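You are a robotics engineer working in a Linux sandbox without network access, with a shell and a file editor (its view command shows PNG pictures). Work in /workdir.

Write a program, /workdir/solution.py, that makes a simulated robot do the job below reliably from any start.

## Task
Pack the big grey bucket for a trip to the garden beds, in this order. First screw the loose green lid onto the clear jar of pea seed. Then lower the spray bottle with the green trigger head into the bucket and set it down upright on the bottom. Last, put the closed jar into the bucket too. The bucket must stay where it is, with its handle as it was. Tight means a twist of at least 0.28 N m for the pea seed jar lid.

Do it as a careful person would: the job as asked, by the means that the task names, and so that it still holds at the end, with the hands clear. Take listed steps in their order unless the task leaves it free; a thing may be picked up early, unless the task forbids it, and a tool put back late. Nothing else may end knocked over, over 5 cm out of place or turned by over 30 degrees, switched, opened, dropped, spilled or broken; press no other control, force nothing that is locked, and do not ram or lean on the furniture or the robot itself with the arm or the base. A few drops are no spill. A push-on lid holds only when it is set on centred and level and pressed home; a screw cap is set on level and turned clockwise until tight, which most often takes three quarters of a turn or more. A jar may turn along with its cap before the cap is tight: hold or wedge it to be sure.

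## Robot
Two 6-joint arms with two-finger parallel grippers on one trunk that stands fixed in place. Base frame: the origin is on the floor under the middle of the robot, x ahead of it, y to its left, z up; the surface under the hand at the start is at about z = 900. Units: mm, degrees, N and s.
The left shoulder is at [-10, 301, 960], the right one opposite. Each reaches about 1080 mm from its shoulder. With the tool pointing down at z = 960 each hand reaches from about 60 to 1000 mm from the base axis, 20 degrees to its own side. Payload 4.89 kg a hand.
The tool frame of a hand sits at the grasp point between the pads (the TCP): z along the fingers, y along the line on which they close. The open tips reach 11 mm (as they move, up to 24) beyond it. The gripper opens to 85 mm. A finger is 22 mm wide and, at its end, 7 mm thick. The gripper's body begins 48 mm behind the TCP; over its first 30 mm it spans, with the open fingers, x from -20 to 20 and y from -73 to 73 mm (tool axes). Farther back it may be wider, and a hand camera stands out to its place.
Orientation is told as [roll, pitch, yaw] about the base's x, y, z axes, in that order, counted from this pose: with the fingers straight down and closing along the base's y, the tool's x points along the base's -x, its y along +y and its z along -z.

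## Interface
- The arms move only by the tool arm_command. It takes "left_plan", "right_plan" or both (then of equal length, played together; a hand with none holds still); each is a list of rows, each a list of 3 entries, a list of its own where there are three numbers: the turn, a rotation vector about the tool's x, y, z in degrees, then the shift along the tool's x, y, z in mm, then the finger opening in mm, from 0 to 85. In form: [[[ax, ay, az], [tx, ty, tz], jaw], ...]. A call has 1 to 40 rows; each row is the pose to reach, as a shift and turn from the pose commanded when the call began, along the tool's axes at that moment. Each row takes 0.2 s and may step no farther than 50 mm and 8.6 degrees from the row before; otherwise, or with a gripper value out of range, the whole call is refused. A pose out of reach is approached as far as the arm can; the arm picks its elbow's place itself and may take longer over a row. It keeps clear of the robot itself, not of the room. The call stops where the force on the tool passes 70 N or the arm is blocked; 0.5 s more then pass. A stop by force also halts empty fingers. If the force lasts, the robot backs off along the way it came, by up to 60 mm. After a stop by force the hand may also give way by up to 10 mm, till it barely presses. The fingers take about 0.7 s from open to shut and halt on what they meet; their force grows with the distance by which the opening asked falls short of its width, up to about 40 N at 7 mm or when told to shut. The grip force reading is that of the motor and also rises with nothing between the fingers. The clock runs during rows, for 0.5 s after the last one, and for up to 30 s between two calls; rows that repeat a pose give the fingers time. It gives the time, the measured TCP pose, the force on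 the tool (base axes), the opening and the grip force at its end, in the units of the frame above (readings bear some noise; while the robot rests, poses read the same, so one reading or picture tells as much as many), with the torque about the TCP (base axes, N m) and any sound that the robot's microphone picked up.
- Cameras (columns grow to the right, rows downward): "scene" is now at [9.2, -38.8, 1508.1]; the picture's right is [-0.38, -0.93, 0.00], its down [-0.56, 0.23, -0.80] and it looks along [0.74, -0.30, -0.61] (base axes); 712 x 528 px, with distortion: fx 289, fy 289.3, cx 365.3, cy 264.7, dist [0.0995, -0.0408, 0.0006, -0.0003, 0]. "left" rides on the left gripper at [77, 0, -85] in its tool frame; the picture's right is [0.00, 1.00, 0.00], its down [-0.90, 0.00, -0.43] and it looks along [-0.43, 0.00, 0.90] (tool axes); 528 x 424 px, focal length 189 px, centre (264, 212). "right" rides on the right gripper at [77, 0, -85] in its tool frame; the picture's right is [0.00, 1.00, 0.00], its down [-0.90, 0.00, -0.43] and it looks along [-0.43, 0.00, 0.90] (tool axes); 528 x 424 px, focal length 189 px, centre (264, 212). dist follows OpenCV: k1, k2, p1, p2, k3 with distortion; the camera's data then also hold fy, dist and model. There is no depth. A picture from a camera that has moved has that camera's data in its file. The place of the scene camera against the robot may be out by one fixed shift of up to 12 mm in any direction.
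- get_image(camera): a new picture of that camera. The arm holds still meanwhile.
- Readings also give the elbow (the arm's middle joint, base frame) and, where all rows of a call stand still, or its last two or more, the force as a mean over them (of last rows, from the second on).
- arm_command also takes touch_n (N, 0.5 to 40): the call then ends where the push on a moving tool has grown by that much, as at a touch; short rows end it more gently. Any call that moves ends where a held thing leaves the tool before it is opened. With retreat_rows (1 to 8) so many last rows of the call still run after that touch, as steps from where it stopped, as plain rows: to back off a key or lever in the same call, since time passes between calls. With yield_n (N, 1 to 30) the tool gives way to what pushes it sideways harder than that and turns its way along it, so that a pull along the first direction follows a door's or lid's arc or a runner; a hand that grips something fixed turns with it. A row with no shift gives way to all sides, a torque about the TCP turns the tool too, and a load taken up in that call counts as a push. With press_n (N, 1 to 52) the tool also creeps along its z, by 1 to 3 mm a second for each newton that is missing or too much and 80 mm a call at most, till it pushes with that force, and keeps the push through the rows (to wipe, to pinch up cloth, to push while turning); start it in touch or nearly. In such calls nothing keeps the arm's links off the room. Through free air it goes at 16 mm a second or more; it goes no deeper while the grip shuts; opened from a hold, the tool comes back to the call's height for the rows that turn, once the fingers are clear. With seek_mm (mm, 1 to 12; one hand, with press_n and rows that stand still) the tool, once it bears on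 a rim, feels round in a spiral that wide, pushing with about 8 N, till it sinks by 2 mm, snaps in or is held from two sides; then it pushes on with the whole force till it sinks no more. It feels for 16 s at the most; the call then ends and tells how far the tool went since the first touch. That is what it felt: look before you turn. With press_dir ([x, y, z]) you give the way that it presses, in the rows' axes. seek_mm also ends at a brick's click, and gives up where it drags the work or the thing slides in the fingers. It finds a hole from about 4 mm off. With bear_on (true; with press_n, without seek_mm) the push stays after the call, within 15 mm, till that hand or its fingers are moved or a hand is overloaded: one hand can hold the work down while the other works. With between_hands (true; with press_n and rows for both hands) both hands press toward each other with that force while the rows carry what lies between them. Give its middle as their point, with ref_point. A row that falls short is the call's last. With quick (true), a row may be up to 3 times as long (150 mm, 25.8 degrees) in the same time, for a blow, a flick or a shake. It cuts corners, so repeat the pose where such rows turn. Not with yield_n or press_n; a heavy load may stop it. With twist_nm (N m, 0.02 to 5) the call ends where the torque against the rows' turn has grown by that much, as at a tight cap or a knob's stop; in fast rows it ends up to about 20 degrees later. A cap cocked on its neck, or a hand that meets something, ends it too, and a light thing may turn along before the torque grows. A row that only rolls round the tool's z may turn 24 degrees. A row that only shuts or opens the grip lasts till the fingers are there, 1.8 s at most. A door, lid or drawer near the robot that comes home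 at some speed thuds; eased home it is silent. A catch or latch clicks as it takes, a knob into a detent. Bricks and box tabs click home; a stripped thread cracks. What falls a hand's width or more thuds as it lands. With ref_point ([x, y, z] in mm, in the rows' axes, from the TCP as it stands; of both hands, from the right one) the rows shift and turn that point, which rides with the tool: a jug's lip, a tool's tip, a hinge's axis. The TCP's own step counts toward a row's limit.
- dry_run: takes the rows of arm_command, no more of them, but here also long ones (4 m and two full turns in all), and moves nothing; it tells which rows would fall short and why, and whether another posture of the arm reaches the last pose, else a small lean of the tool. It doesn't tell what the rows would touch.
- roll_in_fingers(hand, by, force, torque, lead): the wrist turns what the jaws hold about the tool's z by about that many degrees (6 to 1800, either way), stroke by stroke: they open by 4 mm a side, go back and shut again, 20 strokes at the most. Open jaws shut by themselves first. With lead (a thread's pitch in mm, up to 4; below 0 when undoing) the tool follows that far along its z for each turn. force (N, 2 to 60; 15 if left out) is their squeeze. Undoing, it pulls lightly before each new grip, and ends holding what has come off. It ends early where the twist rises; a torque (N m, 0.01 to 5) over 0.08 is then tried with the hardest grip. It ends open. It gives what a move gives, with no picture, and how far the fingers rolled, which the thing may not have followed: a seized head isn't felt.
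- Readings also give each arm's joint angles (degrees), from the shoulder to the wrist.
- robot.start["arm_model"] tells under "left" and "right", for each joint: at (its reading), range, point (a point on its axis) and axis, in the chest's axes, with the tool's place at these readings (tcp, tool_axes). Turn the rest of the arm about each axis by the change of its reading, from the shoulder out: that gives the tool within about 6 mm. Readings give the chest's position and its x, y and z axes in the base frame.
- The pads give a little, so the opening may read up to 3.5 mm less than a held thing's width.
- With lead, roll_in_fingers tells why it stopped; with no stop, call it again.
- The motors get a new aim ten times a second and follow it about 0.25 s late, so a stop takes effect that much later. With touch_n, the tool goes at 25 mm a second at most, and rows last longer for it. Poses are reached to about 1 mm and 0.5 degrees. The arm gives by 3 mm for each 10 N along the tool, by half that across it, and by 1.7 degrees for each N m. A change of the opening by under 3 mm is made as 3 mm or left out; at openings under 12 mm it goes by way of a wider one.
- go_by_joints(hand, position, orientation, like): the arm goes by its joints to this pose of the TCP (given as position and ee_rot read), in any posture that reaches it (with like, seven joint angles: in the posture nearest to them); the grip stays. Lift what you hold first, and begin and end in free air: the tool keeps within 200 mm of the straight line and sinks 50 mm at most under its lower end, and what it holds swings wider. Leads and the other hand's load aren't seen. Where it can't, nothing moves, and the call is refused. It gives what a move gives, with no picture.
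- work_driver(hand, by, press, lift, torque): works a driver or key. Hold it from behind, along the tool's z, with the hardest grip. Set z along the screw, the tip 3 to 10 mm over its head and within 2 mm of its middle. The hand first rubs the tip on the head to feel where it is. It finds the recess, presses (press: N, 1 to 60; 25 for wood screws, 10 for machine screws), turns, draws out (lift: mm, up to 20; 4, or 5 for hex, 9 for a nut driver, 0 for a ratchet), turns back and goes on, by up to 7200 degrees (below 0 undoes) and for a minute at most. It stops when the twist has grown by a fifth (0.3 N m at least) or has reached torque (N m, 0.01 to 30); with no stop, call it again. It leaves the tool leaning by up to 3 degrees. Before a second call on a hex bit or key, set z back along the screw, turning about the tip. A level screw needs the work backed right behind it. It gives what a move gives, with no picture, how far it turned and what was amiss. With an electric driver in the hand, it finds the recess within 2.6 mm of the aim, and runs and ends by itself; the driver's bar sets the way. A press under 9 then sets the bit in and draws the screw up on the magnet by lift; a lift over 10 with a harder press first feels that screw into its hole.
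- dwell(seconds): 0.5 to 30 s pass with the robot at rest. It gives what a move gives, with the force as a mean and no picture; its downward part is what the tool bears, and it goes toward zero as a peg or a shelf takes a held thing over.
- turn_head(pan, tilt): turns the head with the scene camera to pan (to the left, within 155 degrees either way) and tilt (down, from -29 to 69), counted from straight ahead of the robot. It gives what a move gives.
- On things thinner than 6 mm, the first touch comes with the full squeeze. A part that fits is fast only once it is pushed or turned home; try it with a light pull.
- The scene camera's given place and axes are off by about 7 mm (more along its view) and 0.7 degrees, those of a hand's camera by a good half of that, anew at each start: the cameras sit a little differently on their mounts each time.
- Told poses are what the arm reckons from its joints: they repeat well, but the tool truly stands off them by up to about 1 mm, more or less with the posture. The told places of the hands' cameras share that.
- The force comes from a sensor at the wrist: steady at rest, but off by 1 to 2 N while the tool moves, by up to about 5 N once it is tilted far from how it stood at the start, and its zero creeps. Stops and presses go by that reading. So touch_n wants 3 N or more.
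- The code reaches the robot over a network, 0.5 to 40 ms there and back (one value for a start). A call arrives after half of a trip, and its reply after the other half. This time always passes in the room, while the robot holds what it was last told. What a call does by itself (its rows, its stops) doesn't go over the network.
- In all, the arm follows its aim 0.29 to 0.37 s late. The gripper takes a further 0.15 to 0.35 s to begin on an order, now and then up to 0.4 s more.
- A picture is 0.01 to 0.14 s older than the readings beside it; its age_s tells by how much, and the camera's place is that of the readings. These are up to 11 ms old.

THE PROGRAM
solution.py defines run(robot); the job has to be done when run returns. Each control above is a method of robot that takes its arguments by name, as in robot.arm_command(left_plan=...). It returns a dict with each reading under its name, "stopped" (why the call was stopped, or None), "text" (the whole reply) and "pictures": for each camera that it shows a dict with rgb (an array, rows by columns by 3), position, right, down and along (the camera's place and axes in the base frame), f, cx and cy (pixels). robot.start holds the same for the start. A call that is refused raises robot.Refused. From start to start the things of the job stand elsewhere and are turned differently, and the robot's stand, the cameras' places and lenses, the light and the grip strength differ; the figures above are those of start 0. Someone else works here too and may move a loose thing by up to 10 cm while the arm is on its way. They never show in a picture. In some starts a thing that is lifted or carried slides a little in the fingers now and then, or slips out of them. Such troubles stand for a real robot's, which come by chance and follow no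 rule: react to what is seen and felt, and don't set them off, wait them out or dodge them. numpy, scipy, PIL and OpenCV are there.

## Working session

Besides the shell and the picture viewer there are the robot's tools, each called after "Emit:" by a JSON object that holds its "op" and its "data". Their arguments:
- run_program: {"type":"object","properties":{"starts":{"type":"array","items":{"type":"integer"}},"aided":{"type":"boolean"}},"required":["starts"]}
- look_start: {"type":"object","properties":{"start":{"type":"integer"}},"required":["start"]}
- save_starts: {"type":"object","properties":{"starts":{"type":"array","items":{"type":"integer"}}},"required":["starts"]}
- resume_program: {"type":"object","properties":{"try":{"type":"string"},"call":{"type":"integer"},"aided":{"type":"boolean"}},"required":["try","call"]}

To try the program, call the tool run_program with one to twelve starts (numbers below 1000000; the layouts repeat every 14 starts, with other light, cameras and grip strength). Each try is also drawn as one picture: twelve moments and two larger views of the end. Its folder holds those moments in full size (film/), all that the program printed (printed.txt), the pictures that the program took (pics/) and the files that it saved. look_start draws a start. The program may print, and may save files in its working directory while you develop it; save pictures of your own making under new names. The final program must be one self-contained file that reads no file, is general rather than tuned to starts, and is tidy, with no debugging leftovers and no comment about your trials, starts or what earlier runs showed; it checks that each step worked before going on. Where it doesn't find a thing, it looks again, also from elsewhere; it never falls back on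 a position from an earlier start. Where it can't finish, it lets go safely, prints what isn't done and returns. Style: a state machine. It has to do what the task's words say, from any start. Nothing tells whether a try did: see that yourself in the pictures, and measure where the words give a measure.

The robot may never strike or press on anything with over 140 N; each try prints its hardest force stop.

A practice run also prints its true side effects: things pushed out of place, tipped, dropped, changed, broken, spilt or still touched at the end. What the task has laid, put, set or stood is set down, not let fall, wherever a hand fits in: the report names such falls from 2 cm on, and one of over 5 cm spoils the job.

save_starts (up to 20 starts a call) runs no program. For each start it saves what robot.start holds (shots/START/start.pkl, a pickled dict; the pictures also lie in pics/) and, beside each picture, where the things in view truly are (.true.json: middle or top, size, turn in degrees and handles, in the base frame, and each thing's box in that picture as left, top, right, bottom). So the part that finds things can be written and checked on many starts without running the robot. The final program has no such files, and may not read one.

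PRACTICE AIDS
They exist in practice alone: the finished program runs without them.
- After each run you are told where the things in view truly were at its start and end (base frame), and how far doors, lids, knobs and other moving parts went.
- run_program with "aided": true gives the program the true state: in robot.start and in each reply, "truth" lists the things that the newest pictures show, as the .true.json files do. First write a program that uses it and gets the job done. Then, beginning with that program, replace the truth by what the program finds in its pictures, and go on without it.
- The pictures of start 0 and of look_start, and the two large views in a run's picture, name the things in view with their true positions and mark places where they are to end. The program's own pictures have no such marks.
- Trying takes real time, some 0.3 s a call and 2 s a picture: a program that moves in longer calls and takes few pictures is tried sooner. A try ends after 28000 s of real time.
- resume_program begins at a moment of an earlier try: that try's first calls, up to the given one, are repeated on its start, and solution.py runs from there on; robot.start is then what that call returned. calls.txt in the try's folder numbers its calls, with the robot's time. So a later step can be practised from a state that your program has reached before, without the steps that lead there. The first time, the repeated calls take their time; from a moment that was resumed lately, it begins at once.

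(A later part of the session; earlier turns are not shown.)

```bash
cd /workdir && cat src/a_head.py src/b_vision.py
```

```text
"""Pack the bucket: screw the lid onto the pea jar, stand the spray bottle in the bucket, add the jar.

Lengths are in mm and angles in degrees, in the base frame unless a name says otherwise.
"""
import copy
import itertools
import math
from collections import namedtuple

import cv2
import numpy as np
from scipy.optimize import differential_evolution, least_squares
from scipy.spatial.transform import Rotation

# ---------------------------------------------------------------------------------------------
# The things. Heights count from the surface that a thing stands on.
# ---------------------------------------------------------------------------------------------
TABLE, TABLE_EDGE = 900.0, 330.0
TABLE_TOP = np.array([[300.0, -800.0], [1100.0, 600.0]])  # the corners of the part that is searched
NEARBY = 170.0                                           # how far from its last place a thing is looked for

LID_RADIUS, LID_HEIGHT = 28.75, 15.2
JAR_RADIUS, JAR_HEIGHT, JAR_CLOSED_HEIGHT = 34.0, 103.0, 106.8
BAND_RADIUS, BAND_HEIGHT = 27.0, 87.7                    # the green band under the jar's neck
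BOTTLE_RADIUS, BOTTLE_HEIGHT = 37.0, 225.0
HEAD_MIDDLE = 212.0                                      # of the bottle's trigger head
LID_GRIP, JAR_GRIP, HEAD_GRIP = 23.5, 104.0, 205.0       # where the TCP is when each is held
BUCKET_HEIGHT, BUCKET_FLOOR = 265.0, 4.0
BUCKET_FOOT_RADIUS, BUCKET_RIM_RADIUS, BUCKET_FLARE = 101.0, 136.0, 0.11

UP = np.array([0.0, 0.0, 1.0])
FINGERS_DOWN = np.diag([-1.0, 1.0, -1.0])
CAMERA_ON_TOOL = np.array([77.0, 0.0, -85.0])
LINK_RADIUS, TRUNK_RADIUS = 48.0, 140.0
ROOMY, TIGHT = 30.0, 3.0                                 # the room that is wished for, and the least that will do
STAND_OFF = 60.0                                         # how far short of a grip the hand has a last look
RELEASE_OPENING = {"lid": 72.0, "jar": 68.0, "bottle": 42.0}


class Trouble(Exception):
    """A step did not work."""


# ---------------------------------------------------------------------------------------------
# Geometry
# ---------------------------------------------------------------------------------------------
def unit(v):
    return v / np.linalg.norm(v, axis=-1, keepdims=True)


def wrap(angle):
    return (angle + 180.0) % 360.0 - 180.0


def turn(axis, angle):
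    return Rotation.from_rotvec(np.multiply(axis, angle), degrees=True).as_matrix()


def toward(heading):
    return np.array([math.cos(math.radians(heading)), math.sin(math.radians(heading)), 0.0])


def heading_of(v):
    return math.degrees(math.atan2(v[1], v[0]))


def at_height(p, z):
    return np.array([p[0], p[1], z], float)


def apart(a, b):
    """Distance as seen from above."""
    return math.hypot(a[0] - b[0], a[1] - b[1])


def circle(radius, z, count=48):
    a = np.linspace(0.0, 2.0 * math.pi, count, endpoint=False)
    return np.c_[radius * np.cos(a), radius * np.sin(a), np.full(count, float(z))]


def lattice(xs, ys, zs):
    return np.stack(np.meshgrid(xs, ys, zs, indexing="ij"), -1).reshape(-1, 3).astype(float)


def rounded_box(low, high, radius):
    directions = unit(np.array([d for d in lattice(*[(-1, 0, 1)] * 3) if d.any()]))
    corners = lattice(*zip(np.add(low, radius), np.subtract(high, radius)))
    return (corners[:, None] + radius * directions).reshape(-1, 3)


class Place(namedtuple("Place", "p R")):
    """Position and axes of a thing or a tool, or an array of them."""

    def carry(self, points):
        return points @ np.swapaxes(self.R, -1, -2) + (self.p if self.p.ndim == 1 else self.p[..., None, :])

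    def local(self, points):
        return (points - self.p) @ self.R

    def then(self, inner):
        """The place of something that has the place inner in this one's frame."""
        return Place(self.p + (self.R @ inner.p[..., None])[..., 0], self.R @ inner.R)

    def inverse(self):
        return Place(-self.p @ self.R, self.R.T)

    @property
    def heading(self):
        return aim_of(self)[5]

    @property
    def tilt(self):
        return math.degrees(math.acos(np.clip(self.R[2, 2], -1.0, 1.0)))


def standing(x, y, z=TABLE, heading=0.0):
    return Place(np.array([x, y, z], float), turn(UP, heading))




# An aim is six numbers: a position, a tilt about x and y, and a heading. It places the thing in
# the hand or, if there is none, the upright counterpart of the tool.
def place_of(aims):
    flat = np.reshape(aims, (-1, 6))
    tilts = Rotation.from_rotvec(flat[:, 3:] * (1, 1, 0), degrees=True)
    turns = tilts * Rotation.from_rotvec(flat[:, 3:] * (0, 0, 1), degrees=True)
    return Place(aims[..., :3], turns.as_matrix().reshape(aims.shape[:-1] + (3, 3)))


def aim_of(place):
    tilt = unit(np.cross(UP, place.R[:, 2]) + (1e-12, 0.0, 0.0)) * place.tilt
    return np.r_[place.p, tilt[:2], heading_of(turn(tilt, 1.0).T @ place.R[:, 0])]


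def aim(p, heading, lean=0.0, bearing=None):
    """An aim whose lower end swings out by lean toward a bearing, by default toward its heading."""
    bearing = np.radians(heading if bearing is None else bearing)
    angles = np.stack(np.broadcast_arrays(lean * np.sin(bearing), -lean * np.cos(bearing), heading), -1)
    return np.concatenate(np.broadcast_arrays(np.asarray(p, float), angles), -1)


def raised(aims, by):
    return aims + (0.0, 0.0, by, 0.0, 0.0, 0.0)


def between(waypoints, counts):
    """Aims along straight legs between waypoints, so many to each leg."""
    legs = [waypoints[..., :1, :]]
    for i, count in enumerate(counts):
        shares = np.linspace(0.0, 1.0, count + 1)[1:, None]
        legs.append(waypoints[..., i:i + 1, :] * (1.0 - shares) + waypoints[..., i + 1:i + 2, :] * shares)
    return np.concatenate(legs, -2)
# ---------------------------------------------------------------------------------------------
# Seeing. A shape is a list of convex parts, each given by its corners in the thing's own frame.
# ---------------------------------------------------------------------------------------------
LID_SHAPE = [np.r_[circle(LID_RADIUS, 0.0), circle(LID_RADIUS, LID_HEIGHT - 1.0),
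                   circle(LID_RADIUS - 1.0, LID_HEIGHT)]]
CAPPED_SHAPE = [np.r_[LID_SHAPE[0] + (JAR_CLOSED_HEIGHT - LID_HEIGHT) * UP, circle(BAND_RADIUS, BAND_HEIGHT - 1.0)]]
BAND_SHAPE = [circle(BAND_RADIUS, BAND_HEIGHT)]
HEAD_SHAPE = [rounded_box((-33.6, -11.6, 204.6), (44.1, 11.6, BOTTLE_HEIGHT), 3.6),
              rounded_box((-35.2, -9.6, 190.7), (13.9, 9.6, 210.0), 3.6)]
BUCKET_SHAPE = [np.r_[circle(BUCKET_FOOT_RADIUS, 2.0, 72), circle(BUCKET_RIM_RADIUS - 8.0, BUCKET_HEIGHT - 20.0, 72)],
                np.r_[circle(BUCKET_RIM_RADIUS, BUCKET_HEIGHT - 8.0, 72), circle(BUCKET_RIM_RADIUS, BUCKET_HEIGHT, 72)]]

# How freely a fit may shift along x, y, z and turn about them.
SLIDING, SLIDING_AND_TURNING = (30, 30, 0, 0, 0, 0), (30, 30, 0, 0, 0, 30)
BETWEEN_PADS, BETWEEN_PADS_AND_TIPPING = (15, 1, 15, 0, 0, 0), (15, 1, 15, 0, 5, 0)

Edges = namedtuple("Edges", "points pixels normals")    # model points and where they were seen
Sighting = namedtuple("Sighting", "place support view edges")


class Camera:
    """What is known of one camera: its white level and how it sits off its told place."""

    def __init__(self, picture):
        self.offset = np.zeros(6)
        self.white = np.ones(3)
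        view = View(picture, self)
        pixels = view.project(lattice(range(380, 680, 10), range(-350, 350, 10), [TABLE]))
        wood = view.sample(view.rgb, pixels[view.shows(pixels)])
        level = np.median(wood.mean(1))
        wood = wood[wood.mean(1) > 0.75 * level]
        unclipped = wood[wood.max(1) < 250.0]
        cast = np.median(unclipped / unclipped.mean(1, keepdims=True), 0) if len(unclipped) > 30 else 1.0
        self.white = self.white * cast * level


class View:
    """One picture, with colours counted from the white of the table."""

    def __init__(self, picture, camera):
        self.camera = camera
        self.told = Place(np.asarray(picture["position"], float),
                          np.column_stack([picture[axis] for axis in ("right", "down", "along")]))
        self.focal = np.array([picture["f"], picture.get("fy", picture["f"])])
        self.centre = np.array([picture["cx"], picture["cy"]]) - 0.5
        self.distortion = np.asarray(picture.get("dist", np.zeros(5)), float)
        self.rgb = (picture["rgb"] / camera.white).astype(np.float32)
        self.smooth = cv2.GaussianBlur(self.rgb, (0, 0), 0.7)
        red, green, blue = cv2.split(self.smooth)
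        self.excess = green - np.maximum(red, blue)
        self.green = self.excess / (green + 0.1)

    def eye(self, offset=None):
        offset = self.camera.offset if offset is None else offset
        return Place(self.told.carry(offset[:3]), self.told.R @ turn(offset[3:], 1.0))

    def project(self, points, offset=None):
        local = self.eye(offset).local(points)
        x, y = (local[..., i] / np.maximum(local[..., 2], 1.0) for i in (0, 1))
        k1, k2, p1, p2, k3 = self.distortion
        r2 = np.minimum(x * x + y * y, 2.5)
        gain = 1.0 + r2 * (k1 + r2 * (k2 + r2 * k3))
        bent = np.stack([x * gain + 2 * p1 * x * y + p2 * (r2 + 2 * x * x),
                         y * gain + 2 * p2 * x * y + p1 * (r2 + 2 * y * y)], -1)
        return bent * self.focal + self.centre

    def on_level(self, pixel, z):
        """The point at height z that a pixel shows, or None."""
        flat = np.reshape((np.asarray(pixel, float) - self.centre) / self.focal, (1, 1, 2))
        eye = self.eye()
        ray = eye.R @ np.append(cv2.undistortPoints(flat, np.eye(3), self.distortion).ravel(), 1.0)
        return eye.p + ray * (z - eye.p[2]) / ray[2] if ray[2] * (z - eye.p[2]) > 0 else None

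    def shows(self, pixels):
        rows, columns = self.green.shape
        return np.all((pixels > 2) & (pixels < (columns - 3, rows - 3)), -1)

    @staticmethod
    def sample(image, pixels):
        """Bilinear values of an image at any array of pixel positions."""
        flat = np.clip(pixels.reshape(-1, 2), -1e4, 1e4).astype(np.float32)
        padded = np.resize(flat, (len(flat) // 512 + 1, 512, 2))
        values = cv2.remap(image, padded, None, cv2.INTER_LINEAR, borderMode=cv2.BORDER_REPLICATE)
        return values.reshape((-1,) + image.shape[2:])[:len(flat)].reshape(pixels.shape[:-1] + image.shape[2:])

    def outline(self, shape, place):
        """Points round the silhouette of a shape, with their pixels and outward normals."""
        hulls = []
        for part in shape:
            pixels = self.project(place.carry(part)).astype(np.float32)
            order = cv2.convexHull(pixels, returnPoints=False).ravel()
            hulls.append((part[order], pixels[order]))
        found = []
        for corners, pixels in hulls:
            sides = np.roll(pixels, -1, 0) - pixels
            ends = np.r_[0.0, np.cumsum(np.linalg.norm(sides, axis=1))]
            along = np.linspace(0.0, ends[-1], int(np.clip(ends[-1] / 1.5, 24, 160)), endpoint=False)
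            i = np.searchsorted(ends, along, "right") - 1
            share = (along - ends[i]) / np.maximum(ends[i + 1] - ends[i], 1e-9)
            points = corners[i] + share[:, None] * (np.roll(corners, -1, 0)[i] - corners[i])
            normals = unit(np.c_[sides[i, 1], -sides[i, 0]] + 1e-9)
            seen = self.project(place.carry(points))
            free = [all(other is pixels or cv2.pointPolygonTest(other, tuple(q), False) < 0 for _, other in hulls)
                    for q in seen + 1.5 * normals]
            found.append((points[free], seen[free], normals[free]))
        return Edges(*map(np.concatenate, zip(*found)))

    def green_edges(self, outline, reach):
        """Where, within reach of an outline, green gives way to something else."""
        steps = np.arange(-reach - 2.0, reach + 2.01, 0.25)
        probes = outline.pixels[:, None] + steps[:, None] * outline.normals[:, None]
        green = self.sample(self.green, probes)
        fall = np.minimum(green[:, :-10], 0.25) - np.maximum(green[:, 10:], 0.0)
        rough = np.argmax(fall - 0.003 * np.abs(steps[5:-5]), 1)
        colour = self.sample(self.smooth, probes)
        change = np.linalg.norm(colour[:, 7:-3] - colour[:, 3:-7], axis=2)
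        weights = change ** 4 * (np.abs(np.arange(change.shape[1]) - rough[:, None]) <= 7) + 1e-12
        shift = weights @ steps[5:-5] / weights.sum(1)
        good = (fall[np.arange(len(rough)), rough] > 0.055) & self.shows(outline.pixels)
        pixels = outline.pixels + shift[:, None] * outline.normals
        return Edges(outline.points[good], pixels[good], outline.normals[good])

    def green_lines(self, outline, reach):
        """Where, within reach of an outline, a thin green line runs."""
        steps = np.arange(-reach - 4.0, reach + 4.01, 0.25)
        probes = outline.pixels[:, None] + steps[:, None] * outline.normals[:, None]
        excess = np.maximum(self.sample(self.excess, probes), 0.0)
        ridge = excess[:, 14:-14] - (excess[:, :-28] + excess[:, 28:]) / 2
        height = ridge.max(1)
        weights = np.maximum(ridge - 0.5 * height[:, None], 0.0) + 1e-12
        weights *= np.abs(np.arange(ridge.shape[1]) - ridge.argmax(1)[:, None]) <= 10
        shift = weights @ steps[14:-14] / weights.sum(1)
        good = (height > 0.016) & self.shows(outline.pixels)
        pixels = outline.pixels + shift[:, None] * outline.normals
        return Edges(outline.points[good], pixels[good], outline.normals[good])

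    def plain_edges(self, outline, reach):
        """Where, within reach of an outline, a plain grey surface ends."""
        steps = np.arange(-reach - 2.0, reach + 2.01, 0.25)
        colour = self.sample(self.smooth, outline.pixels[:, None] + steps[:, None] * outline.normals[:, None])
        inner, outer = colour[:, 2:-10], colour[:, 10:-2]
        change = np.linalg.norm(outer - inner, axis=2) * (np.ptp(inner, axis=2) < 0.12)
        change *= np.exp(-0.5 * (steps[6:-6] / reach) ** 2)
        peak = change.argmax(1)
        weights = change ** 4 * (np.abs(np.arange(change.shape[1]) - peak[:, None]) <= 5) + 1e-12
        shift = weights @ steps[6:-6] / weights.sum(1)
        good = (change.max(1) > 0.06) & self.shows(outline.pixels)
        pixels = outline.pixels + shift[:, None] * outline.normals
        return Edges(outline.points[good], pixels[good], outline.normals[good])

    def misfit(self, edges, place, offset=None):
        return np.sum((self.project(place.carry(edges.points), offset) - edges.pixels) * edges.normals, 1)

    def adjust(self, edges, guess, freedom, slack):
        """Shifts and turns a place to fit edges; freedom is the leeway of its x, y, z and three turns."""
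        free = np.flatnonzero(freedom)

        def moved(numbers):
            change = np.zeros(6)
            change[free] = numbers * np.take(freedom, free)
            return Place(guess.p + change[:3], turn(change[3:], 1.0) @ guess.R)

        fit = least_squares(lambda v: np.r_[self.misfit(edges, moved(v)), 0.5 * v],
                            np.zeros(len(free)), loss="cauchy", f_scale=slack, max_nfev=25)
        return moved(fit.x)

    def fit(self, shape, guess, freedom, trace, reaches=(6.0, 4.0, 2.0, 2.0)):
        """Lays a shape over its picture, which trace finds near an outline."""
        place, loose = guess, np.maximum(freedom, (0, 0, 5, 0, 0, 0))
        for reach in reaches:
            outline = self.outline(shape, place)
            edges = trace(outline, reach)
            if len(edges.points) < 10:
                return Sighting(guess, 0.0, self, edges)
            place = self.adjust(edges, place, loose, reach / 4.0)
        close = np.abs(self.misfit(edges, place)) < 1.0
        edges = Edges(*(column[close] for column in edges))
        rise = place.p[2] - guess.p[2]
        if not freedom[2]:
            eye = self.eye().p
            if abs(rise) > 8.0 + 0.1 * abs(eye[2] - guess.p[2]):
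                return Sighting(guess, 0.0, self, edges)
            place = self.adjust(edges, Place(place.p - rise * UP, place.R), freedom, 4.0)
        return Sighting(place, close.sum() / len(outline.points), self, edges)

    def green_patches(self):
        """The pixels of each solid green patch."""
        patches = []
        for least in (0.06, 0.13):                       # a sheen takes away much of the green
            mask = cv2.morphologyEx((self.green > least).astype(np.uint8), cv2.MORPH_OPEN, np.ones((3, 3), np.uint8))
            count, labels, stats, _ = cv2.connectedComponentsWithStats(mask)
            patches += [np.argwhere(labels == i)[:, ::-1].astype(float)
                        for i in range(1, count) if stats[i, cv2.CC_STAT_AREA] >= 30]
        return patches

    def overlap(self, patch, shape, place):
        """Intersection over union of a patch and the silhouette of a shape."""
        drawn = np.zeros(self.green.shape, np.uint8)
        for part in shape:
            pixels = np.clip(self.project(place.carry(part)), -2000, 2000)
            cv2.fillConvexPoly(drawn, cv2.convexHull(np.round(pixels * 8).astype(np.int32)), 1, shift=3)
        shared = drawn[patch[:, 1].astype(int), patch[:, 0].astype(int)].sum()
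        return shared / (len(patch) + drawn.sum() - shared)


def region(near):
    """The lower and upper x, y to search: the table, or the part of it near a point."""
    if near is None:
        return TABLE_TOP
    return np.clip(near[:2] + np.array([[-NEARBY], [NEARBY]]), *TABLE_TOP)


def within(point, bounds):
    return point is not None and np.all((bounds[0] < point[:2]) & (point[:2] < bounds[1]))


def best_sighting(sightings, least):
    best = max(sightings, key=lambda s: s.support, default=None)
    return best if best and best.support >= least else None


def on_edge(middle, heading):
    """The place of a lid that stands on its edge with its top toward a heading."""
    return place_of(aim(middle - LID_HEIGHT / 2.0 * toward(heading), heading, -90.0))


def find_lid(view, bounds, floor, heading=0.0):
    """The lid, lying level or standing on its edge."""
    sightings = []
    for patch in view.green_patches():
        low, high = (view.on_level(patch.mean(0), floor + z) for z in (LID_HEIGHT / 2.0, LID_RADIUS))
        if within(low, bounds):
            guesses = [standing(*low[:2], floor, heading)] + [on_edge(high, heading + by) for by in range(-75, 91, 15)]
            overlaps = [view.overlap(patch, LID_SHAPE, guess) for guess in guesses]
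            if overlaps[0] > max(0.5, max(overlaps) - 0.1):
                sightings.append(view.fit(LID_SHAPE, guesses[0], SLIDING, view.green_edges))
            elif max(overlaps) > 0.6:
                sightings.append(view.fit(LID_SHAPE, guesses[np.argmax(overlaps)], SLIDING_AND_TURNING, view.green_edges))
    return best_sighting(sightings, 0.6)


def is_hollow(lid):
    """Whether a sighting of the level lid shows its inside, which is shaded near the wall."""
    def greens(radii):
        rings = np.array([circle(radius, LID_HEIGHT) for radius in radii])
        return lid.view.sample(lid.view.smooth, lid.view.project(lid.place.carry(rings)))[..., 1]

    return np.median(greens(range(21, 25)).min(0)) < 0.88 * np.median(greens(range(4, 10)))


def find_bottle(view, bounds, floor, heading=None):
    """The upright spray bottle, known by its head. Its x axis points to the nozzle, whose side may be known."""
    sightings = []
    for patch in view.green_patches():
        middle = view.on_level(patch.mean(0), floor + HEAD_MIDDLE)
        if not within(middle, bounds):
            continue
        guesses = [standing(*(middle - 2.0 * toward(h))[:2], floor, h) for h in range(0, 360, 10)]
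        overlaps = [view.overlap(patch, HEAD_SHAPE, guess) for guess in guesses]
        if max(overlaps) > 0.45:
            first = int(np.argmax(overlaps))
            ways = [view.fit(HEAD_SHAPE, guess, SLIDING_AND_TURNING, view.green_edges)
                    for guess in (guesses[first], guesses[first - 18])
                    if heading is None or abs(wrap(guess.heading - heading)) < 91.0]
            sightings.append(max(ways, key=lambda s: s.support + nozzle_evidence(view, s.place)))
    return best_sighting(sightings, 0.5)


def nozzle_evidence(view, bottle):
    """How plain and white the picture is where the nozzle should be."""
    colours = view.sample(view.rgb, view.project(bottle.carry(lattice([49, 52, 55], [-4, 0, 4], [212, 217, 222]))))
    return float(np.median(np.minimum(colours.min(1), 1.0)))


def find_open_jar(view, bounds, floor, heading=0.0):
    """The open jar, known by the green band round its neck."""
    step = 1.5
    xs, ys = (np.arange(low, high, step) for low, high in bounds.T)
    pixels = view.project(lattice(xs, ys, [floor + BAND_HEIGHT]))
    plan = (np.clip(view.sample(view.green, pixels), 0.0, 0.2) * view.shows(pixels)).reshape(len(xs), len(ys))
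    plan = cv2.morphologyEx(plan, cv2.MORPH_TOPHAT, cv2.getStructuringElement(cv2.MORPH_ELLIPSE, (13, 13)))
    radius = np.hypot(*np.mgrid[-26:27, -26:27]) * step
    band, beside = np.abs(radius - BAND_RADIUS) < 1.6, (np.abs(radius - 34.0) < 2.5) | (np.abs(radius - 19.5) < 2.5)
    score = cv2.filter2D(plan, -1, (band / band.sum() - beside / beside.sum()).astype(np.float32))
    peaks = np.argwhere((score > 0.012) & (score == cv2.dilate(score, np.ones((31, 31), np.uint8))))
    guesses = [standing(xs[i], ys[j], floor, heading) for i, j in peaks]
    return best_sighting([view.fit(BAND_SHAPE, guess, SLIDING, view.green_lines, (3, 2, 2)) for guess in guesses], 0.5)


def find_closed_jar(view, bounds, floor, heading=0.0):
    """The upright jar, known by the lid on it."""
    sightings = []
    for patch in view.green_patches():
        middle = view.on_level(patch.mean(0), floor + CAPPED_SHAPE[0][:, 2].mean())
        if within(middle, bounds):
            guess = standing(*middle[:2], floor, heading)
            if view.overlap(patch, CAPPED_SHAPE, guess) > 0.5:
                sightings.append(view.fit(CAPPED_SHAPE, guess, SLIDING, view.green_edges))
    return best_sighting(sightings, 0.6)


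def bucket_scores(view, centres, blur):
    """For each centre, how much the picture has a bucket's edges there and plain grey between them."""
    smooth = cv2.GaussianBlur(view.rgb, (0, 0), blur)
    slopes = np.dstack([cv2.Sobel(smooth.mean(2), -1, *order, scale=blur / 3.0) for order in ((1, 0), (0, 1))])
    rough = cv2.blur(np.abs(view.smooth - cv2.GaussianBlur(view.smooth, (0, 0), 2.0)).mean(2), (5, 5))
    plain = (np.ptp(smooth, axis=2) < 0.12) & (rough < 0.02) & (smooth.mean(2) < 0.92)

    def radius(height):
        return BUCKET_FOOT_RADIUS + BUCKET_FLARE * height

    def wall(bearings, heights, radii):
        return centres[:, None] + np.stack(np.broadcast_arrays(
            radii * np.cos(bearings), radii * np.sin(bearings), heights), -1)

    to_eye = view.eye().p - centres
    facing = np.arctan2(to_eye[:, 1:2], to_eye[:, :1])
    grazing = np.arccos(np.minimum(radius(to_eye[:, 2:]) / np.hypot(to_eye[:, :1], to_eye[:, 1:2]), 1.0))
    heights, full = np.linspace(10.0, 230.0, 9), np.linspace(-math.pi, math.pi, 41)
    curves = [wall(facing + full, BUCKET_HEIGHT, BUCKET_RIM_RADIUS),
              wall(facing + grazing * np.linspace(-1.0, 1.0, 9), 2.0, BUCKET_FOOT_RADIUS),
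              wall(facing + grazing, heights, radius(heights)), wall(facing - grazing, heights, radius(heights))]
    responses = []
    for curve in curves:
        pixels = view.project(curve)
        middles, along = (pixels[:, 1:] + pixels[:, :-1]) / 2, unit(np.diff(pixels, axis=1) + 1e-6)
        slope = view.sample(slopes, middles)
        across = np.abs(slope[..., 0] * along[..., 1] - slope[..., 1] * along[..., 0])
        responses.append(np.clip(across - 2.0 * np.abs(np.sum(slope * along, -1)), -0.05, 0.15) * view.shows(middles))
    inside = view.project(np.concatenate([wall(facing + full[::4], z, 0.75 * radius(z)) for z in (30, 140, 250)], 1))
    filled = (view.sample(plain.astype(np.float32), inside) * view.shows(inside)).mean(1)
    return np.concatenate(responses, 1).mean(1) / 0.15 + 0.5 * filled


def find_bucket(view, bounds, floor, heading=0.0):
    """The upright bucket, known by its outline."""
    step = 10.0 if bounds is TABLE_TOP else 5.0
    centres = lattice(*(np.arange(low, high, step) for low, high in bounds.T), [floor])
    centre = centres[np.argmax(bucket_scores(view, centres, 2.0))]
    centres = centre + lattice(*[np.arange(-12.0, 13.0, 2.0)] * 2, [0.0])
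    scores = bucket_scores(view, centres, 1.2)
    if scores.max() < 0.65:
        return None
    guess = standing(*centres[np.argmax(scores)], heading)
    return best_sighting([view.fit(BUCKET_SHAPE, guess, SLIDING, view.plain_edges, (4.0, 3.0, 2.0))], 0.45)


def find_in_hand(view, tool, grip, shape, freedom):
    """The grip on a held shape as the hand's camera sees it; the thing may have slid between the pads."""
    view = copy.copy(view)
    view.told = tool.inverse().then(view.told)
    held = grip.inverse()
    slide = max((view.fit([held.carry(part) for part in shape], standing(0, 0, 0), freedom, view.green_edges, reaches)
                 for reaches in ((3, 2, 2), (10, 6, 3, 2, 2), (24, 16, 10, 6, 3, 2, 2))), key=lambda s: s.support)
    return slide._replace(place=slide.place.then(held).inverse())


def calibrate(camera, sightings):
    """Finds how a hand's camera sits from sightings of one thing. Gives its place, or None if it did not keep it."""
    spread = np.array([3.0, 3.0, 3.0, 0.35, 0.35, 0.35])

    def misfits(numbers):
        offset, place = numbers[:6], standing(*numbers[6:], sightings[-1].place.p[2])
        return np.concatenate([offset / spread] + [
            s.view.misfit(s.edges, place, offset) * 12.0 / math.sqrt(len(s.edges.points)) for s in sightings])

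    camera.offset = least_squares(misfits, np.r_[camera.offset, sightings[-1].place.p[:2]]).x[:6]
    places = [s.view.adjust(s.edges, s.place, SLIDING, 4.0) for s in sightings]
    if max(apart(place.p, places[-1].p) for place in places) > 2.5:
        camera.offset = np.zeros(6)
        return None
    return places[-1]
```

```bash
cd /workdir && cat src/c_room.py src/d_plan.py src/e_hand.py
```

```text
# ---------------------------------------------------------------------------------------------
# Room to move. Arrays of places with any leading axes are judged at once.
# ---------------------------------------------------------------------------------------------
def balls(points, radius):
    return np.c_[points, np.full(len(points), float(radius))]


def hand_balls(opening):
    """The gripper and its camera as balls in the tool frame."""
    tip, pad = np.interp(opening, [22, 58, 75, 85], [23, 20, 15, 11]), opening / 2
    joints = np.array([[0, pad + 3, tip - 7], [0, pad + 5, tip - 32], [0, pad + 24, tip - 45], [0, 61, -80]])
    finger = between(joints, (2, 2, 4))
    fingers = [finger * (1, side, 1) + (x, 0, 0) for side in (-1, 1) for x in (-9, 9)]
    return np.r_[balls(np.concatenate(fingers), 7), balls(lattice([0], [-25, 0, 25], [-70, -90]), 22),
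                 balls(lattice([0], [0], np.arange(-115, -241, -25)), 40),
                 balls(lattice([-45], [-10, 10], [-89, -101, -113]), 10), balls(lattice([50], [0], [-105]), 14),
                 balls(lattice([70, 89], [-7, 7], [-89, -100, -110]), 8)]


# A solid is a list of upright slabs with round ends: from x, to x, radius, from z, to z.
Body = namedtuple("Body", "slabs balls")
BODIES = {
    "lid": Body([(0, 0, LID_RADIUS, 0, LID_HEIGHT)], balls(circle(LID_RADIUS - 7, 7, 12), 8)),
    "jar": Body([(0, 0, JAR_RADIUS, 0, 80), (0, 0, LID_RADIUS, 0, JAR_CLOSED_HEIGHT)],
                np.r_[balls(circle(JAR_RADIUS - 5, 5, 12), 5), balls(lattice([0], [0], [34, 55, 76]), JAR_RADIUS)]),
    "bottle": Body([(0, 0, BOTTLE_RADIUS, 0, 125), (0, 0, 27, 0, 145), (0, 0, 17, 0, 195), (36, 42, 8, 150, 205),
                    (-27, 47, 13, 190, BOTTLE_HEIGHT)],
                   np.r_[balls(circle(BOTTLE_RADIUS - 5, 5, 12), 5), balls(lattice([0], [0], [37, 60, 83, 106]), 37),
                         balls(lattice([-24, 10, 45], [0], [HEAD_MIDDLE]), 14), balls(lattice([40], [0], [160, 185]), 10)]),
}


def off_slab(points, slab):
    x0, x1, radius, z0, z1 = slab
    x, y, z = np.moveaxis(points, -1, 0)
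    beside = np.sqrt((x - np.clip(x, x0, x1)) ** 2 + y * y) - radius
    beyond = np.maximum(z0 - z, z - z1)
    return np.where((beside > 0) & (beyond > 0), np.sqrt(beside * beside + beyond * beyond), np.maximum(beside, beyond))


def off_bucket(points):
    """Distance to the bucket's wall and to the ring that holds its rim, spout and hanging handle."""
    r, z = np.sqrt(points[..., 0] ** 2 + points[..., 1] ** 2), points[..., 2]
    wall = np.abs(r - BUCKET_FOOT_RADIUS + 2.0 - BUCKET_FLARE * z) - 2.0
    beside, beyond = np.maximum(np.abs(r - 142.0) - 14.0, 0.0), np.maximum(np.abs(z - BUCKET_HEIGHT + 20.0) - 20.0, 0.0)
    return np.minimum(np.where(z < BUCKET_HEIGHT, wall, np.inf), np.sqrt(beside * beside + beyond * beyond))


def off_things(things, points, radii):
    """The least distance from a set of balls to the things, given by name and place."""
    least = np.full(points.shape[:-2], np.inf)
    for name, thing in things.items():
        local = thing.local(points)
        for distance in [off_bucket(local)] if name == "bucket" else [off_slab(local, s) for s in BODIES[name].slabs]:
            least = np.minimum(least, (distance - radii).min(-1))
    return least


class Arm:
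    """One arm's joints and links, worked out from the place of its tool."""

    def __init__(self, start, side):
        model = start["arm_model"][side]
        points, axes = np.add(model["point"], start["chest position"]), np.array(model["axis"])
        across = unit(axes[1])
        self.base, self.sense, self.ranges = points[0], axes[0][2], np.array(model["range"])
        self.upper, self.lower = (np.linalg.norm(np.cross(points[j] - points[i], across)) for i, j in ((1, 3), (3, 4)))
        self.sideways = abs((points[5] - points[0]) @ across)
        self.wrist = np.linalg.norm(np.cross(points[6] - points[5], axes[6]))
        self.hand = abs((np.add(model["tcp"], start["chest position"]) - points[5]) @ axes[6])

    def bearing(self, point):
        return heading_of(point - self.base)

    def solve(self, tool, flipped):
        """The joint angles, the reach to spare, and the middles of balls that fill forearm and wrist."""
        def dot(a, b):
            return np.sum(a * b, -1)

        fingers = tool.R[..., 2]
        wrist = tool.p - self.hand * fingers
        x, y, _ = np.moveaxis(wrist - self.base, -1, 0)
        swing = np.arctan2(y, x) - np.arcsin(np.clip(self.sense * self.sideways / np.hypot(x, y), -1.0, 1.0))
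        out = np.stack([np.cos(swing), np.sin(swing), 0.0 * swing], -1)
        across = np.cross(UP, out)
        link = unit(np.cross(fingers, across) + 1e-9) * (-1.0 if flipped else 1.0)
        bend = wrist - self.wrist * link
        far, high = dot(bend - self.base, out), bend[..., 2] - self.base[2]
        span = np.hypot(far, high)
        elbow = np.arccos(np.clip((span ** 2 - self.upper ** 2 - self.lower ** 2) / (2 * self.upper * self.lower), -1, 1))
        shoulder = np.arctan2(far, high) - np.arctan2(self.lower * np.sin(elbow), self.upper + self.lower * np.cos(elbow))
        joints = np.degrees(np.stack([
            self.sense * swing, shoulder, 0.0 * swing, elbow,
            math.pi / 2 + shoulder + elbow - np.arctan2(dot(link, out), link[..., 2]),
            np.arctan2(dot(fingers, np.cross(across, link)), self.sense * dot(fingers, across)),
            self.sense * np.arctan2(dot(tool.R[..., 1], link), -dot(tool.R[..., 0], link))], -1))
        joints[..., 4] = wrap(joints[..., 4] - self.ranges[4].mean()) + self.ranges[4].mean()
        corners = [self.base + self.upper * (np.sin(shoulder)[..., None] * out + np.cos(shoulder)[..., None] * UP),
                   bend - self.sense * self.sideways * across, bend, wrist]
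        spare = np.minimum(self.upper + self.lower - span, np.hypot(x, y) - self.sideways - 30.0)
        return joints, spare, between(np.stack(corners, -2), (7, 3, 2))

    def room(self, tool, things, opening, flipped=False):
        """For each place along paths of the tool: how far, in mm or its like, the arm is from any trouble."""
        joints, spare, links = self.solve(tool, flipped)
        joints = np.unwrap(joints, period=360.0, axis=-2)
        leeway = np.minimum(joints - self.ranges[:, 0], self.ranges[:, 1] - joints)[..., [0, 1, 3, 4, 6]].min(-1)
        leeway = np.minimum(leeway, 70.0 - np.abs(np.abs(joints[..., 5]) - 90.0))
        hand = hand_balls(opening)
        points = np.concatenate([tool.carry(hand[:, :3]), links], -2)
        radii = np.r_[hand[:, 3], np.full(links.shape[-2], LINK_RADIUS)]
        over_table = np.where(points[..., 0] > TABLE_EDGE - radii, points[..., 2] - radii - TABLE, np.inf).min(-1)
        off_trunk = (np.hypot(points[..., 0], points[..., 1]) - radii).min(-1) - TRUNK_RADIUS
        return np.min([1.5 * (spare - 8.0), 3.0 * leeway, 3.0 * over_table, off_trunk, off_things(things, points, radii)], 0)


# ---------------------------------------------------------------------------------------------
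# Planning. A grip is the place of the tool in the frame of what it holds.
# ---------------------------------------------------------------------------------------------
Load = namedtuple("Load", "name grip")
NO_LOAD = Load(None, Place(np.zeros(3), FINGERS_DOWN))
Plan = namedtuple("Plan", "room path load")


def grip_at(height, heading=0.0, lean=0.0):
    """The grip on a thing's axis with the fingers leaning along its x."""
    return place_of(aim((0.0, 0.0, height), heading, lean, 0.0)).then(NO_LOAD.grip)


def corner_grip(lean):
    """The grip on the lid with leaning fingers, whose lowest corners are just above its lower face."""
    axes = grip_at(0.0, 0.0, lean).R
    return Place(2.5 * UP - axes @ (math.copysign(11.0, lean), 0.0, 20.0), axes)


def short_of(tool, by):
    """The aim of an empty hand so far back from a place of the tool."""
    return aim_of(Place(tool.p - by * tool.R[:, 2], tool.R @ FINGERS_DOWN))


def room_along(arm, aims, load, things, opening, flipped=False):
    """The room that arm and load have at each aim of one or more paths."""
    others = {name: place for name, place in things.items() if name != load.name}
    place = place_of(aims)
    room = arm.room(place.then(load.grip), others, opening, flipped)
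    if load.name:
        spheres = BODIES[load.name].balls
        room = np.minimum(room, off_things(others, place.carry(spheres[:, :3]), spheres[:, 3]))
    return room


def roomiest(judge, bounds):
    """The numbers within bounds for which judge, given many sets at once, finds the most room."""
    def cramp(numbers):
        room, cost = judge(numbers)
        least = room.min(-1)
        return cost - least + 3.0 * np.log(np.exp((least[:, None] - room) / 3.0).sum(-1))

    found = differential_evolution(cramp, bounds, maxiter=45, popsize=10, tol=0.0, seed=0, polish=False,
                                   recombination=0.9, vectorized=True, updating="deferred")
    return found.x[:, None]


LOWERING_BOUNDS = [(30, 58), (-270, 270), (-270, 270), (-80, 80), (-80, 80), (0.5, 4), (0, 35), (0.5, 3)]


def lowering(arm, bucket, numbers):
    """Paths from above the rim to the bucket's floor. They end straight down, but may begin tilted to spare reach."""
    radius, direction, heading, entry_x, entry_y, slide_rate, tilt, tilt_rate = numbers[:, :, None]
    high = np.linspace(1.0, 0.0, 13)
    free = np.maximum(1.2 * high - 0.2, 0.0)
    spot_x, spot_y = radius * np.cos(np.radians(direction)), radius * np.sin(np.radians(direction))
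    foot = np.stack(np.broadcast_arrays(spot_x + (entry_x - spot_x) * free ** slide_rate,
                                        spot_y + (entry_y - spot_y) * free ** slide_rate,
                                        BUCKET_FLOOR + high * (BUCKET_HEIGHT + 22.0 + 0.6 * tilt)), -1)
    return aim(bucket.p + foot, heading, tilt * free ** tilt_rate, arm.bearing(bucket.p))


def judge_lowering(arm, load, things, numbers, lead_in=None):
    """The room along each lowering, and what else speaks against it."""
    path = lowering(arm, things["bucket"], numbers)
    if lead_in is not None:
        path = np.concatenate([lead_in, path], 1)
    room = room_along(arm, path, load, things, RELEASE_OPENING[load.name])
    radius, direction, heading, tilt = numbers[[0, 1, 2, 6]]
    if load.name == "jar":
        return room, 0.03 * tilt
    left_for_jar = np.interp(np.abs(wrap(heading - direction)), [0, 60, 120, 180], [10, 16, 11, 1]) + (radius - 48) / 2
    return np.c_[room, left_for_jar], 0.2 * tilt


def plan_lowering(arm, load, things, like=None):
    """The best way into the bucket for a gripped load, if asked with a heading like a given one."""
    headings = (-270, 270) if like is None else (like - 20, like + 20)
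    best = roomiest(lambda numbers: judge_lowering(arm, load, things, numbers),
                    LOWERING_BOUNDS[:2] + [headings] + LOWERING_BOUNDS[3:])
    return Plan(judge_lowering(arm, load, things, best)[0].min(), lowering(arm, things["bucket"], best)[0], load)


def plan_head_grip(arm, things, side, camera):
    """The best lean for a grip on the bottle's head from behind (side 0) or from the nozzle (side 180)."""
    bottle = aim_of(things["bottle"])
    ahead = bottle[5] + wrap(arm.bearing(things["bucket"].p) + side - bottle[5])

    def load_for(lean):
        return Load("bottle", grip_at(HEAD_GRIP, camera, -lean if side else lean))

    def judge(numbers):
        load = load_for(numbers[-1][:, None])
        fingers = things["bottle"].then(load.grip).R[:, 0, :, 2]
        turned = aim(at_height(0.25 * arm.base + 0.75 * bottle[:3], TABLE + 100.0), numbers[2])
        lead_in = np.broadcast_arrays(aim(bottle[:3] - STAND_OFF * fingers, bottle[5]), bottle, raised(bottle, 50.0), turned)
        return judge_lowering(arm, load, things, numbers[:-1], between(np.stack(lead_in, 1), (1, 1, 3)))

    leans = (10, 33) if side else (10, 39)               # more would bring the palm onto the head
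    best = roomiest(judge, LOWERING_BOUNDS[:2] + [(ahead - 75, ahead + 75)] + LOWERING_BOUNDS[3:] + [leans])
    room, cost = judge(best)
    return Plan(room.min() - cost[0], lowering(arm, things["bucket"], best[:-1])[0], load_for(best[-1, 0]))


def plan_travel(arm, start, goal, load, things, opening, flipped):
    """The shortest roomy route between two aims: straight, or up, across and down."""
    routes = []
    for heading in start[5] + wrap(goal[5] - start[5]) + np.array([0.0, -360.0, 360.0]):
        end = np.r_[goal[:5], heading]
        routes.append([start, start, end, end])
        for level, pull in itertools.product((0, 1050, 1130, 1200, 1270, 1340), (0.0, 0.15, 0.3, -0.3)):
            over = np.array([start, end])
            over[:, :2] += pull * (arm.base[:2] - over[:, :2])
            over[:, 2] = np.maximum(over[:, 2], level or over[:, 2].max())
            routes.append([start, over[0], over[1], end])
    routes = np.array(routes)
    aims = between(routes, (8, 24, 8))
    room = room_along(arm, aims, load, things, opening, flipped)
    gone = np.cumsum(np.linalg.norm(np.diff(aims, axis=1, prepend=aims[:, :1]) * (1, 1, 1, 3, 3, 2), axis=2), 1)
    near_ends = np.minimum(room[0, 0] + 0.1 * gone, room[:, -1].max() + 0.1 * (gone[:, -1:] - gone))
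    best = np.argmin(gone[:, -1] + 50.0 * (np.minimum(near_ends, ROOMY) - room).max(1))
    cramped_start = max(2.0 * TIGHT - room[0, 0], 0.0)
    return Plan(room[best].min() + cramped_start, routes[best], load)


# ---------------------------------------------------------------------------------------------
# Moving
# ---------------------------------------------------------------------------------------------
PARKED = {"left": aim((400.0, 420.0, 1330.0), 0.0), "right": aim((400.0, -450.0, 1330.0), 0.0)}
LEVEL_LEAN = 87.0                                        # of a hand that holds the jar from the side
WRIST_TURNED = aim((540.0, -330.0, 1350.0), 205.0, LEVEL_LEAN, 25.0)


def camera_at(point, *angles):
    """The aim of an empty hand that brings its camera to a point."""
    return aim(point - place_of(aim(point, *angles)).R @ FINGERS_DOWN @ CAMERA_ON_TOOL, *angles)


def vantage(target, heading, lean, distance):
    """The aim of an empty hand whose camera sees a target from a distance, clear of the fingers."""
    sight = turn(UP, heading) @ turn((0, 1, 0), -lean - 15.0) @ -UP
    return camera_at(target - distance * sight, heading, lean)


class Hand:
    """One arm with its gripper and camera. Both hands share the readings and the places of the things."""

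    def __init__(self, robot, side, readings, things):
        self.robot, self.side, self.readings, self.things = robot, side, readings, things
        self.arm, self.camera = Arm(robot.start, side), Camera(robot.start["pictures"][side])
        self.load, self.flipped, self.opening = NO_LOAD, False, 85.0
        self.trail = []                                  # the way by which the tool went into close quarters

    def reading(self, name):
        return np.asarray(self.readings[f"{self.side}_{name}"], float)

    @property
    def tool(self):
        axes = Rotation.from_euler("xyz", self.reading("ee_rot"), degrees=True).as_matrix() @ FINGERS_DOWN
        return Place(self.reading("position"), axes)

    @property
    def aim(self):
        return aim_of(self.tool.then(self.load.grip.inverse()))

    @property
    def gap(self):
        return float(self.reading("finger_gap"))

    def room(self, aims, load=None, flipped=None):
        return room_along(self.arm, np.asarray(aims), load or self.load, self.things, max(self.gap, self.opening),
                          self.flipped if flipped is None else flipped)

    def look(self):
        reply = self.robot.get_image(camera=self.side)
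        self.readings.update(reply)
        return View(reply["pictures"][self.side], self.camera)

    def command(self, turns, shifts, **options):
        """Plays rows and tells why they were stopped, if they were."""
        rows = [[list(map(float, w)), list(map(float, d)), self.opening] for w, d in zip(turns, shifts)]
        self.readings.update(self.robot.arm_command(**{f"{self.side}_plan": rows}, **options))
        return self.readings["stopped"]

    def keep_still(self, **options):
        return self.command(np.zeros((3, 3)), np.zeros((3, 3)), **options)

    def set_fingers(self, opening):
        self.opening = float(opening)
        self.keep_still()

    def follow(self, waypoints, step=30.0, **options):
        """Goes through aims by steps of so many mm, and tells why it was stopped, if it was."""
        here, waypoints = self.aim, np.array(waypoints, float)
        waypoints[:, 5] -= 360.0 * round((waypoints[0, 5] - here[5]) / 360.0)
        waypoints = np.r_[[here], waypoints]
        legs = np.diff(waypoints, axis=0)
        turns = np.linalg.norm(legs[:, 3:5], axis=1) + np.abs(legs[:, 5])
        shifts = np.linalg.norm(legs[:, :3], axis=1) + np.radians(turns) * np.linalg.norm(self.load.grip.p)
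        counts = np.ceil(np.maximum(shifts / step, turns / 5.0) + 1e-6).astype(int)
        tools = place_of(between(waypoints, counts)).then(self.load.grip)
        for first in range(1, len(tools.p), 28):
            rows = np.minimum(np.arange(first, min(first + 28, len(tools.p) + 1)), len(tools.p) - 1)
            relative = self.tool.inverse().then(Place(tools.p[rows], tools.R[rows]))
            stopped = self.command(Rotation.from_matrix(relative.R).as_rotvec(degrees=True), relative.p, **options)
            if not stopped and np.linalg.norm(self.tool.p - tools.p[rows[-1]]) > 8.0:
                stopped = "it fell short of its path"
            if stopped:
                break
        reached = np.argmin(np.linalg.norm(tools.p - self.tool.p, axis=1))
        self.trail += [Place(tools.p[i], tools.R[i]) for i in np.r_[0, np.cumsum(counts)] if i < reached] + [self.tool]
        return stopped

    def move(self, *waypoints, **options):
        stopped = self.follow(waypoints, **options)
        if stopped:
            raise Trouble(f"the {self.side} arm was stopped: {stopped}")

    def withdraw(self):
        """Goes back along the trail, which is shifted as far as the tool has been since."""
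        if self.trail:
            shift, held = self.tool.then(self.trail[-1].inverse()), self.load.grip.inverse()
            way = np.array([aim_of(shift.then(place).then(held)) for place in reversed(self.trail)])
            way[:, 5] = np.unwrap(way[:, 5], period=360.0)
            self.go(way, 12.0)

    def legs_to(self, *goals):
        """The legs of a route round the things to the first of the goals that has room, else to the roomiest."""
        plans = []
        for goal in goals:
            if self.room([goal])[0] > TIGHT:
                plans.append(plan_travel(self.arm, self.aim, goal, self.load, self.things,
                                         max(self.gap, self.opening), self.flipped))
                if plans[-1].room > ROOMY / 2:
                    break
        plan = max(plans, key=lambda p: p.room, default=None)
        if plan is None or plan.room < TIGHT:
            raise Trouble(f"the {self.side} arm has no clear way to go")
        return [leg for leg in zip(plan.path, plan.path[1:]) if np.abs(leg[1] - leg[0]).max() > 0.01]

    def go(self, way, step=None):
        """Moves for good: the way is not to be retraced."""
        try:
            self.move(*way, step=step or (25.0 if self.load.name else 40.0))
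        finally:
            self.trail = []

    def travel(self, *goals):
        for leg in self.legs_to(*goals):
            self.go(leg)

    def change_posture(self, goal, flipped):
        """Turns the wrist over, high above the table."""
        tool = place_of(goal).then(NO_LOAD.grip)
        angles = Rotation.from_matrix(tool.R @ FINGERS_DOWN).as_euler("xyz", degrees=True)
        self.readings.update(self.robot.go_by_joints(
            hand=self.side, position=tool.p.tolist(), orientation=angles.tolist(),
            like=self.arm.solve(tool, flipped)[0].tolist()))
        self.flipped = bool(self.reading("joint angles")[5] < 0.0)
        if self.flipped != flipped:
            raise Trouble(f"the {self.side} wrist did not turn over")

    def park(self):
        if self.flipped:
            self.travel(WRIST_TURNED)
            self.change_posture(PARKED[self.side], False)
        elif np.abs(self.aim - PARKED[self.side]).max() > 5.0:
            self.travel(PARKED[self.side])
```

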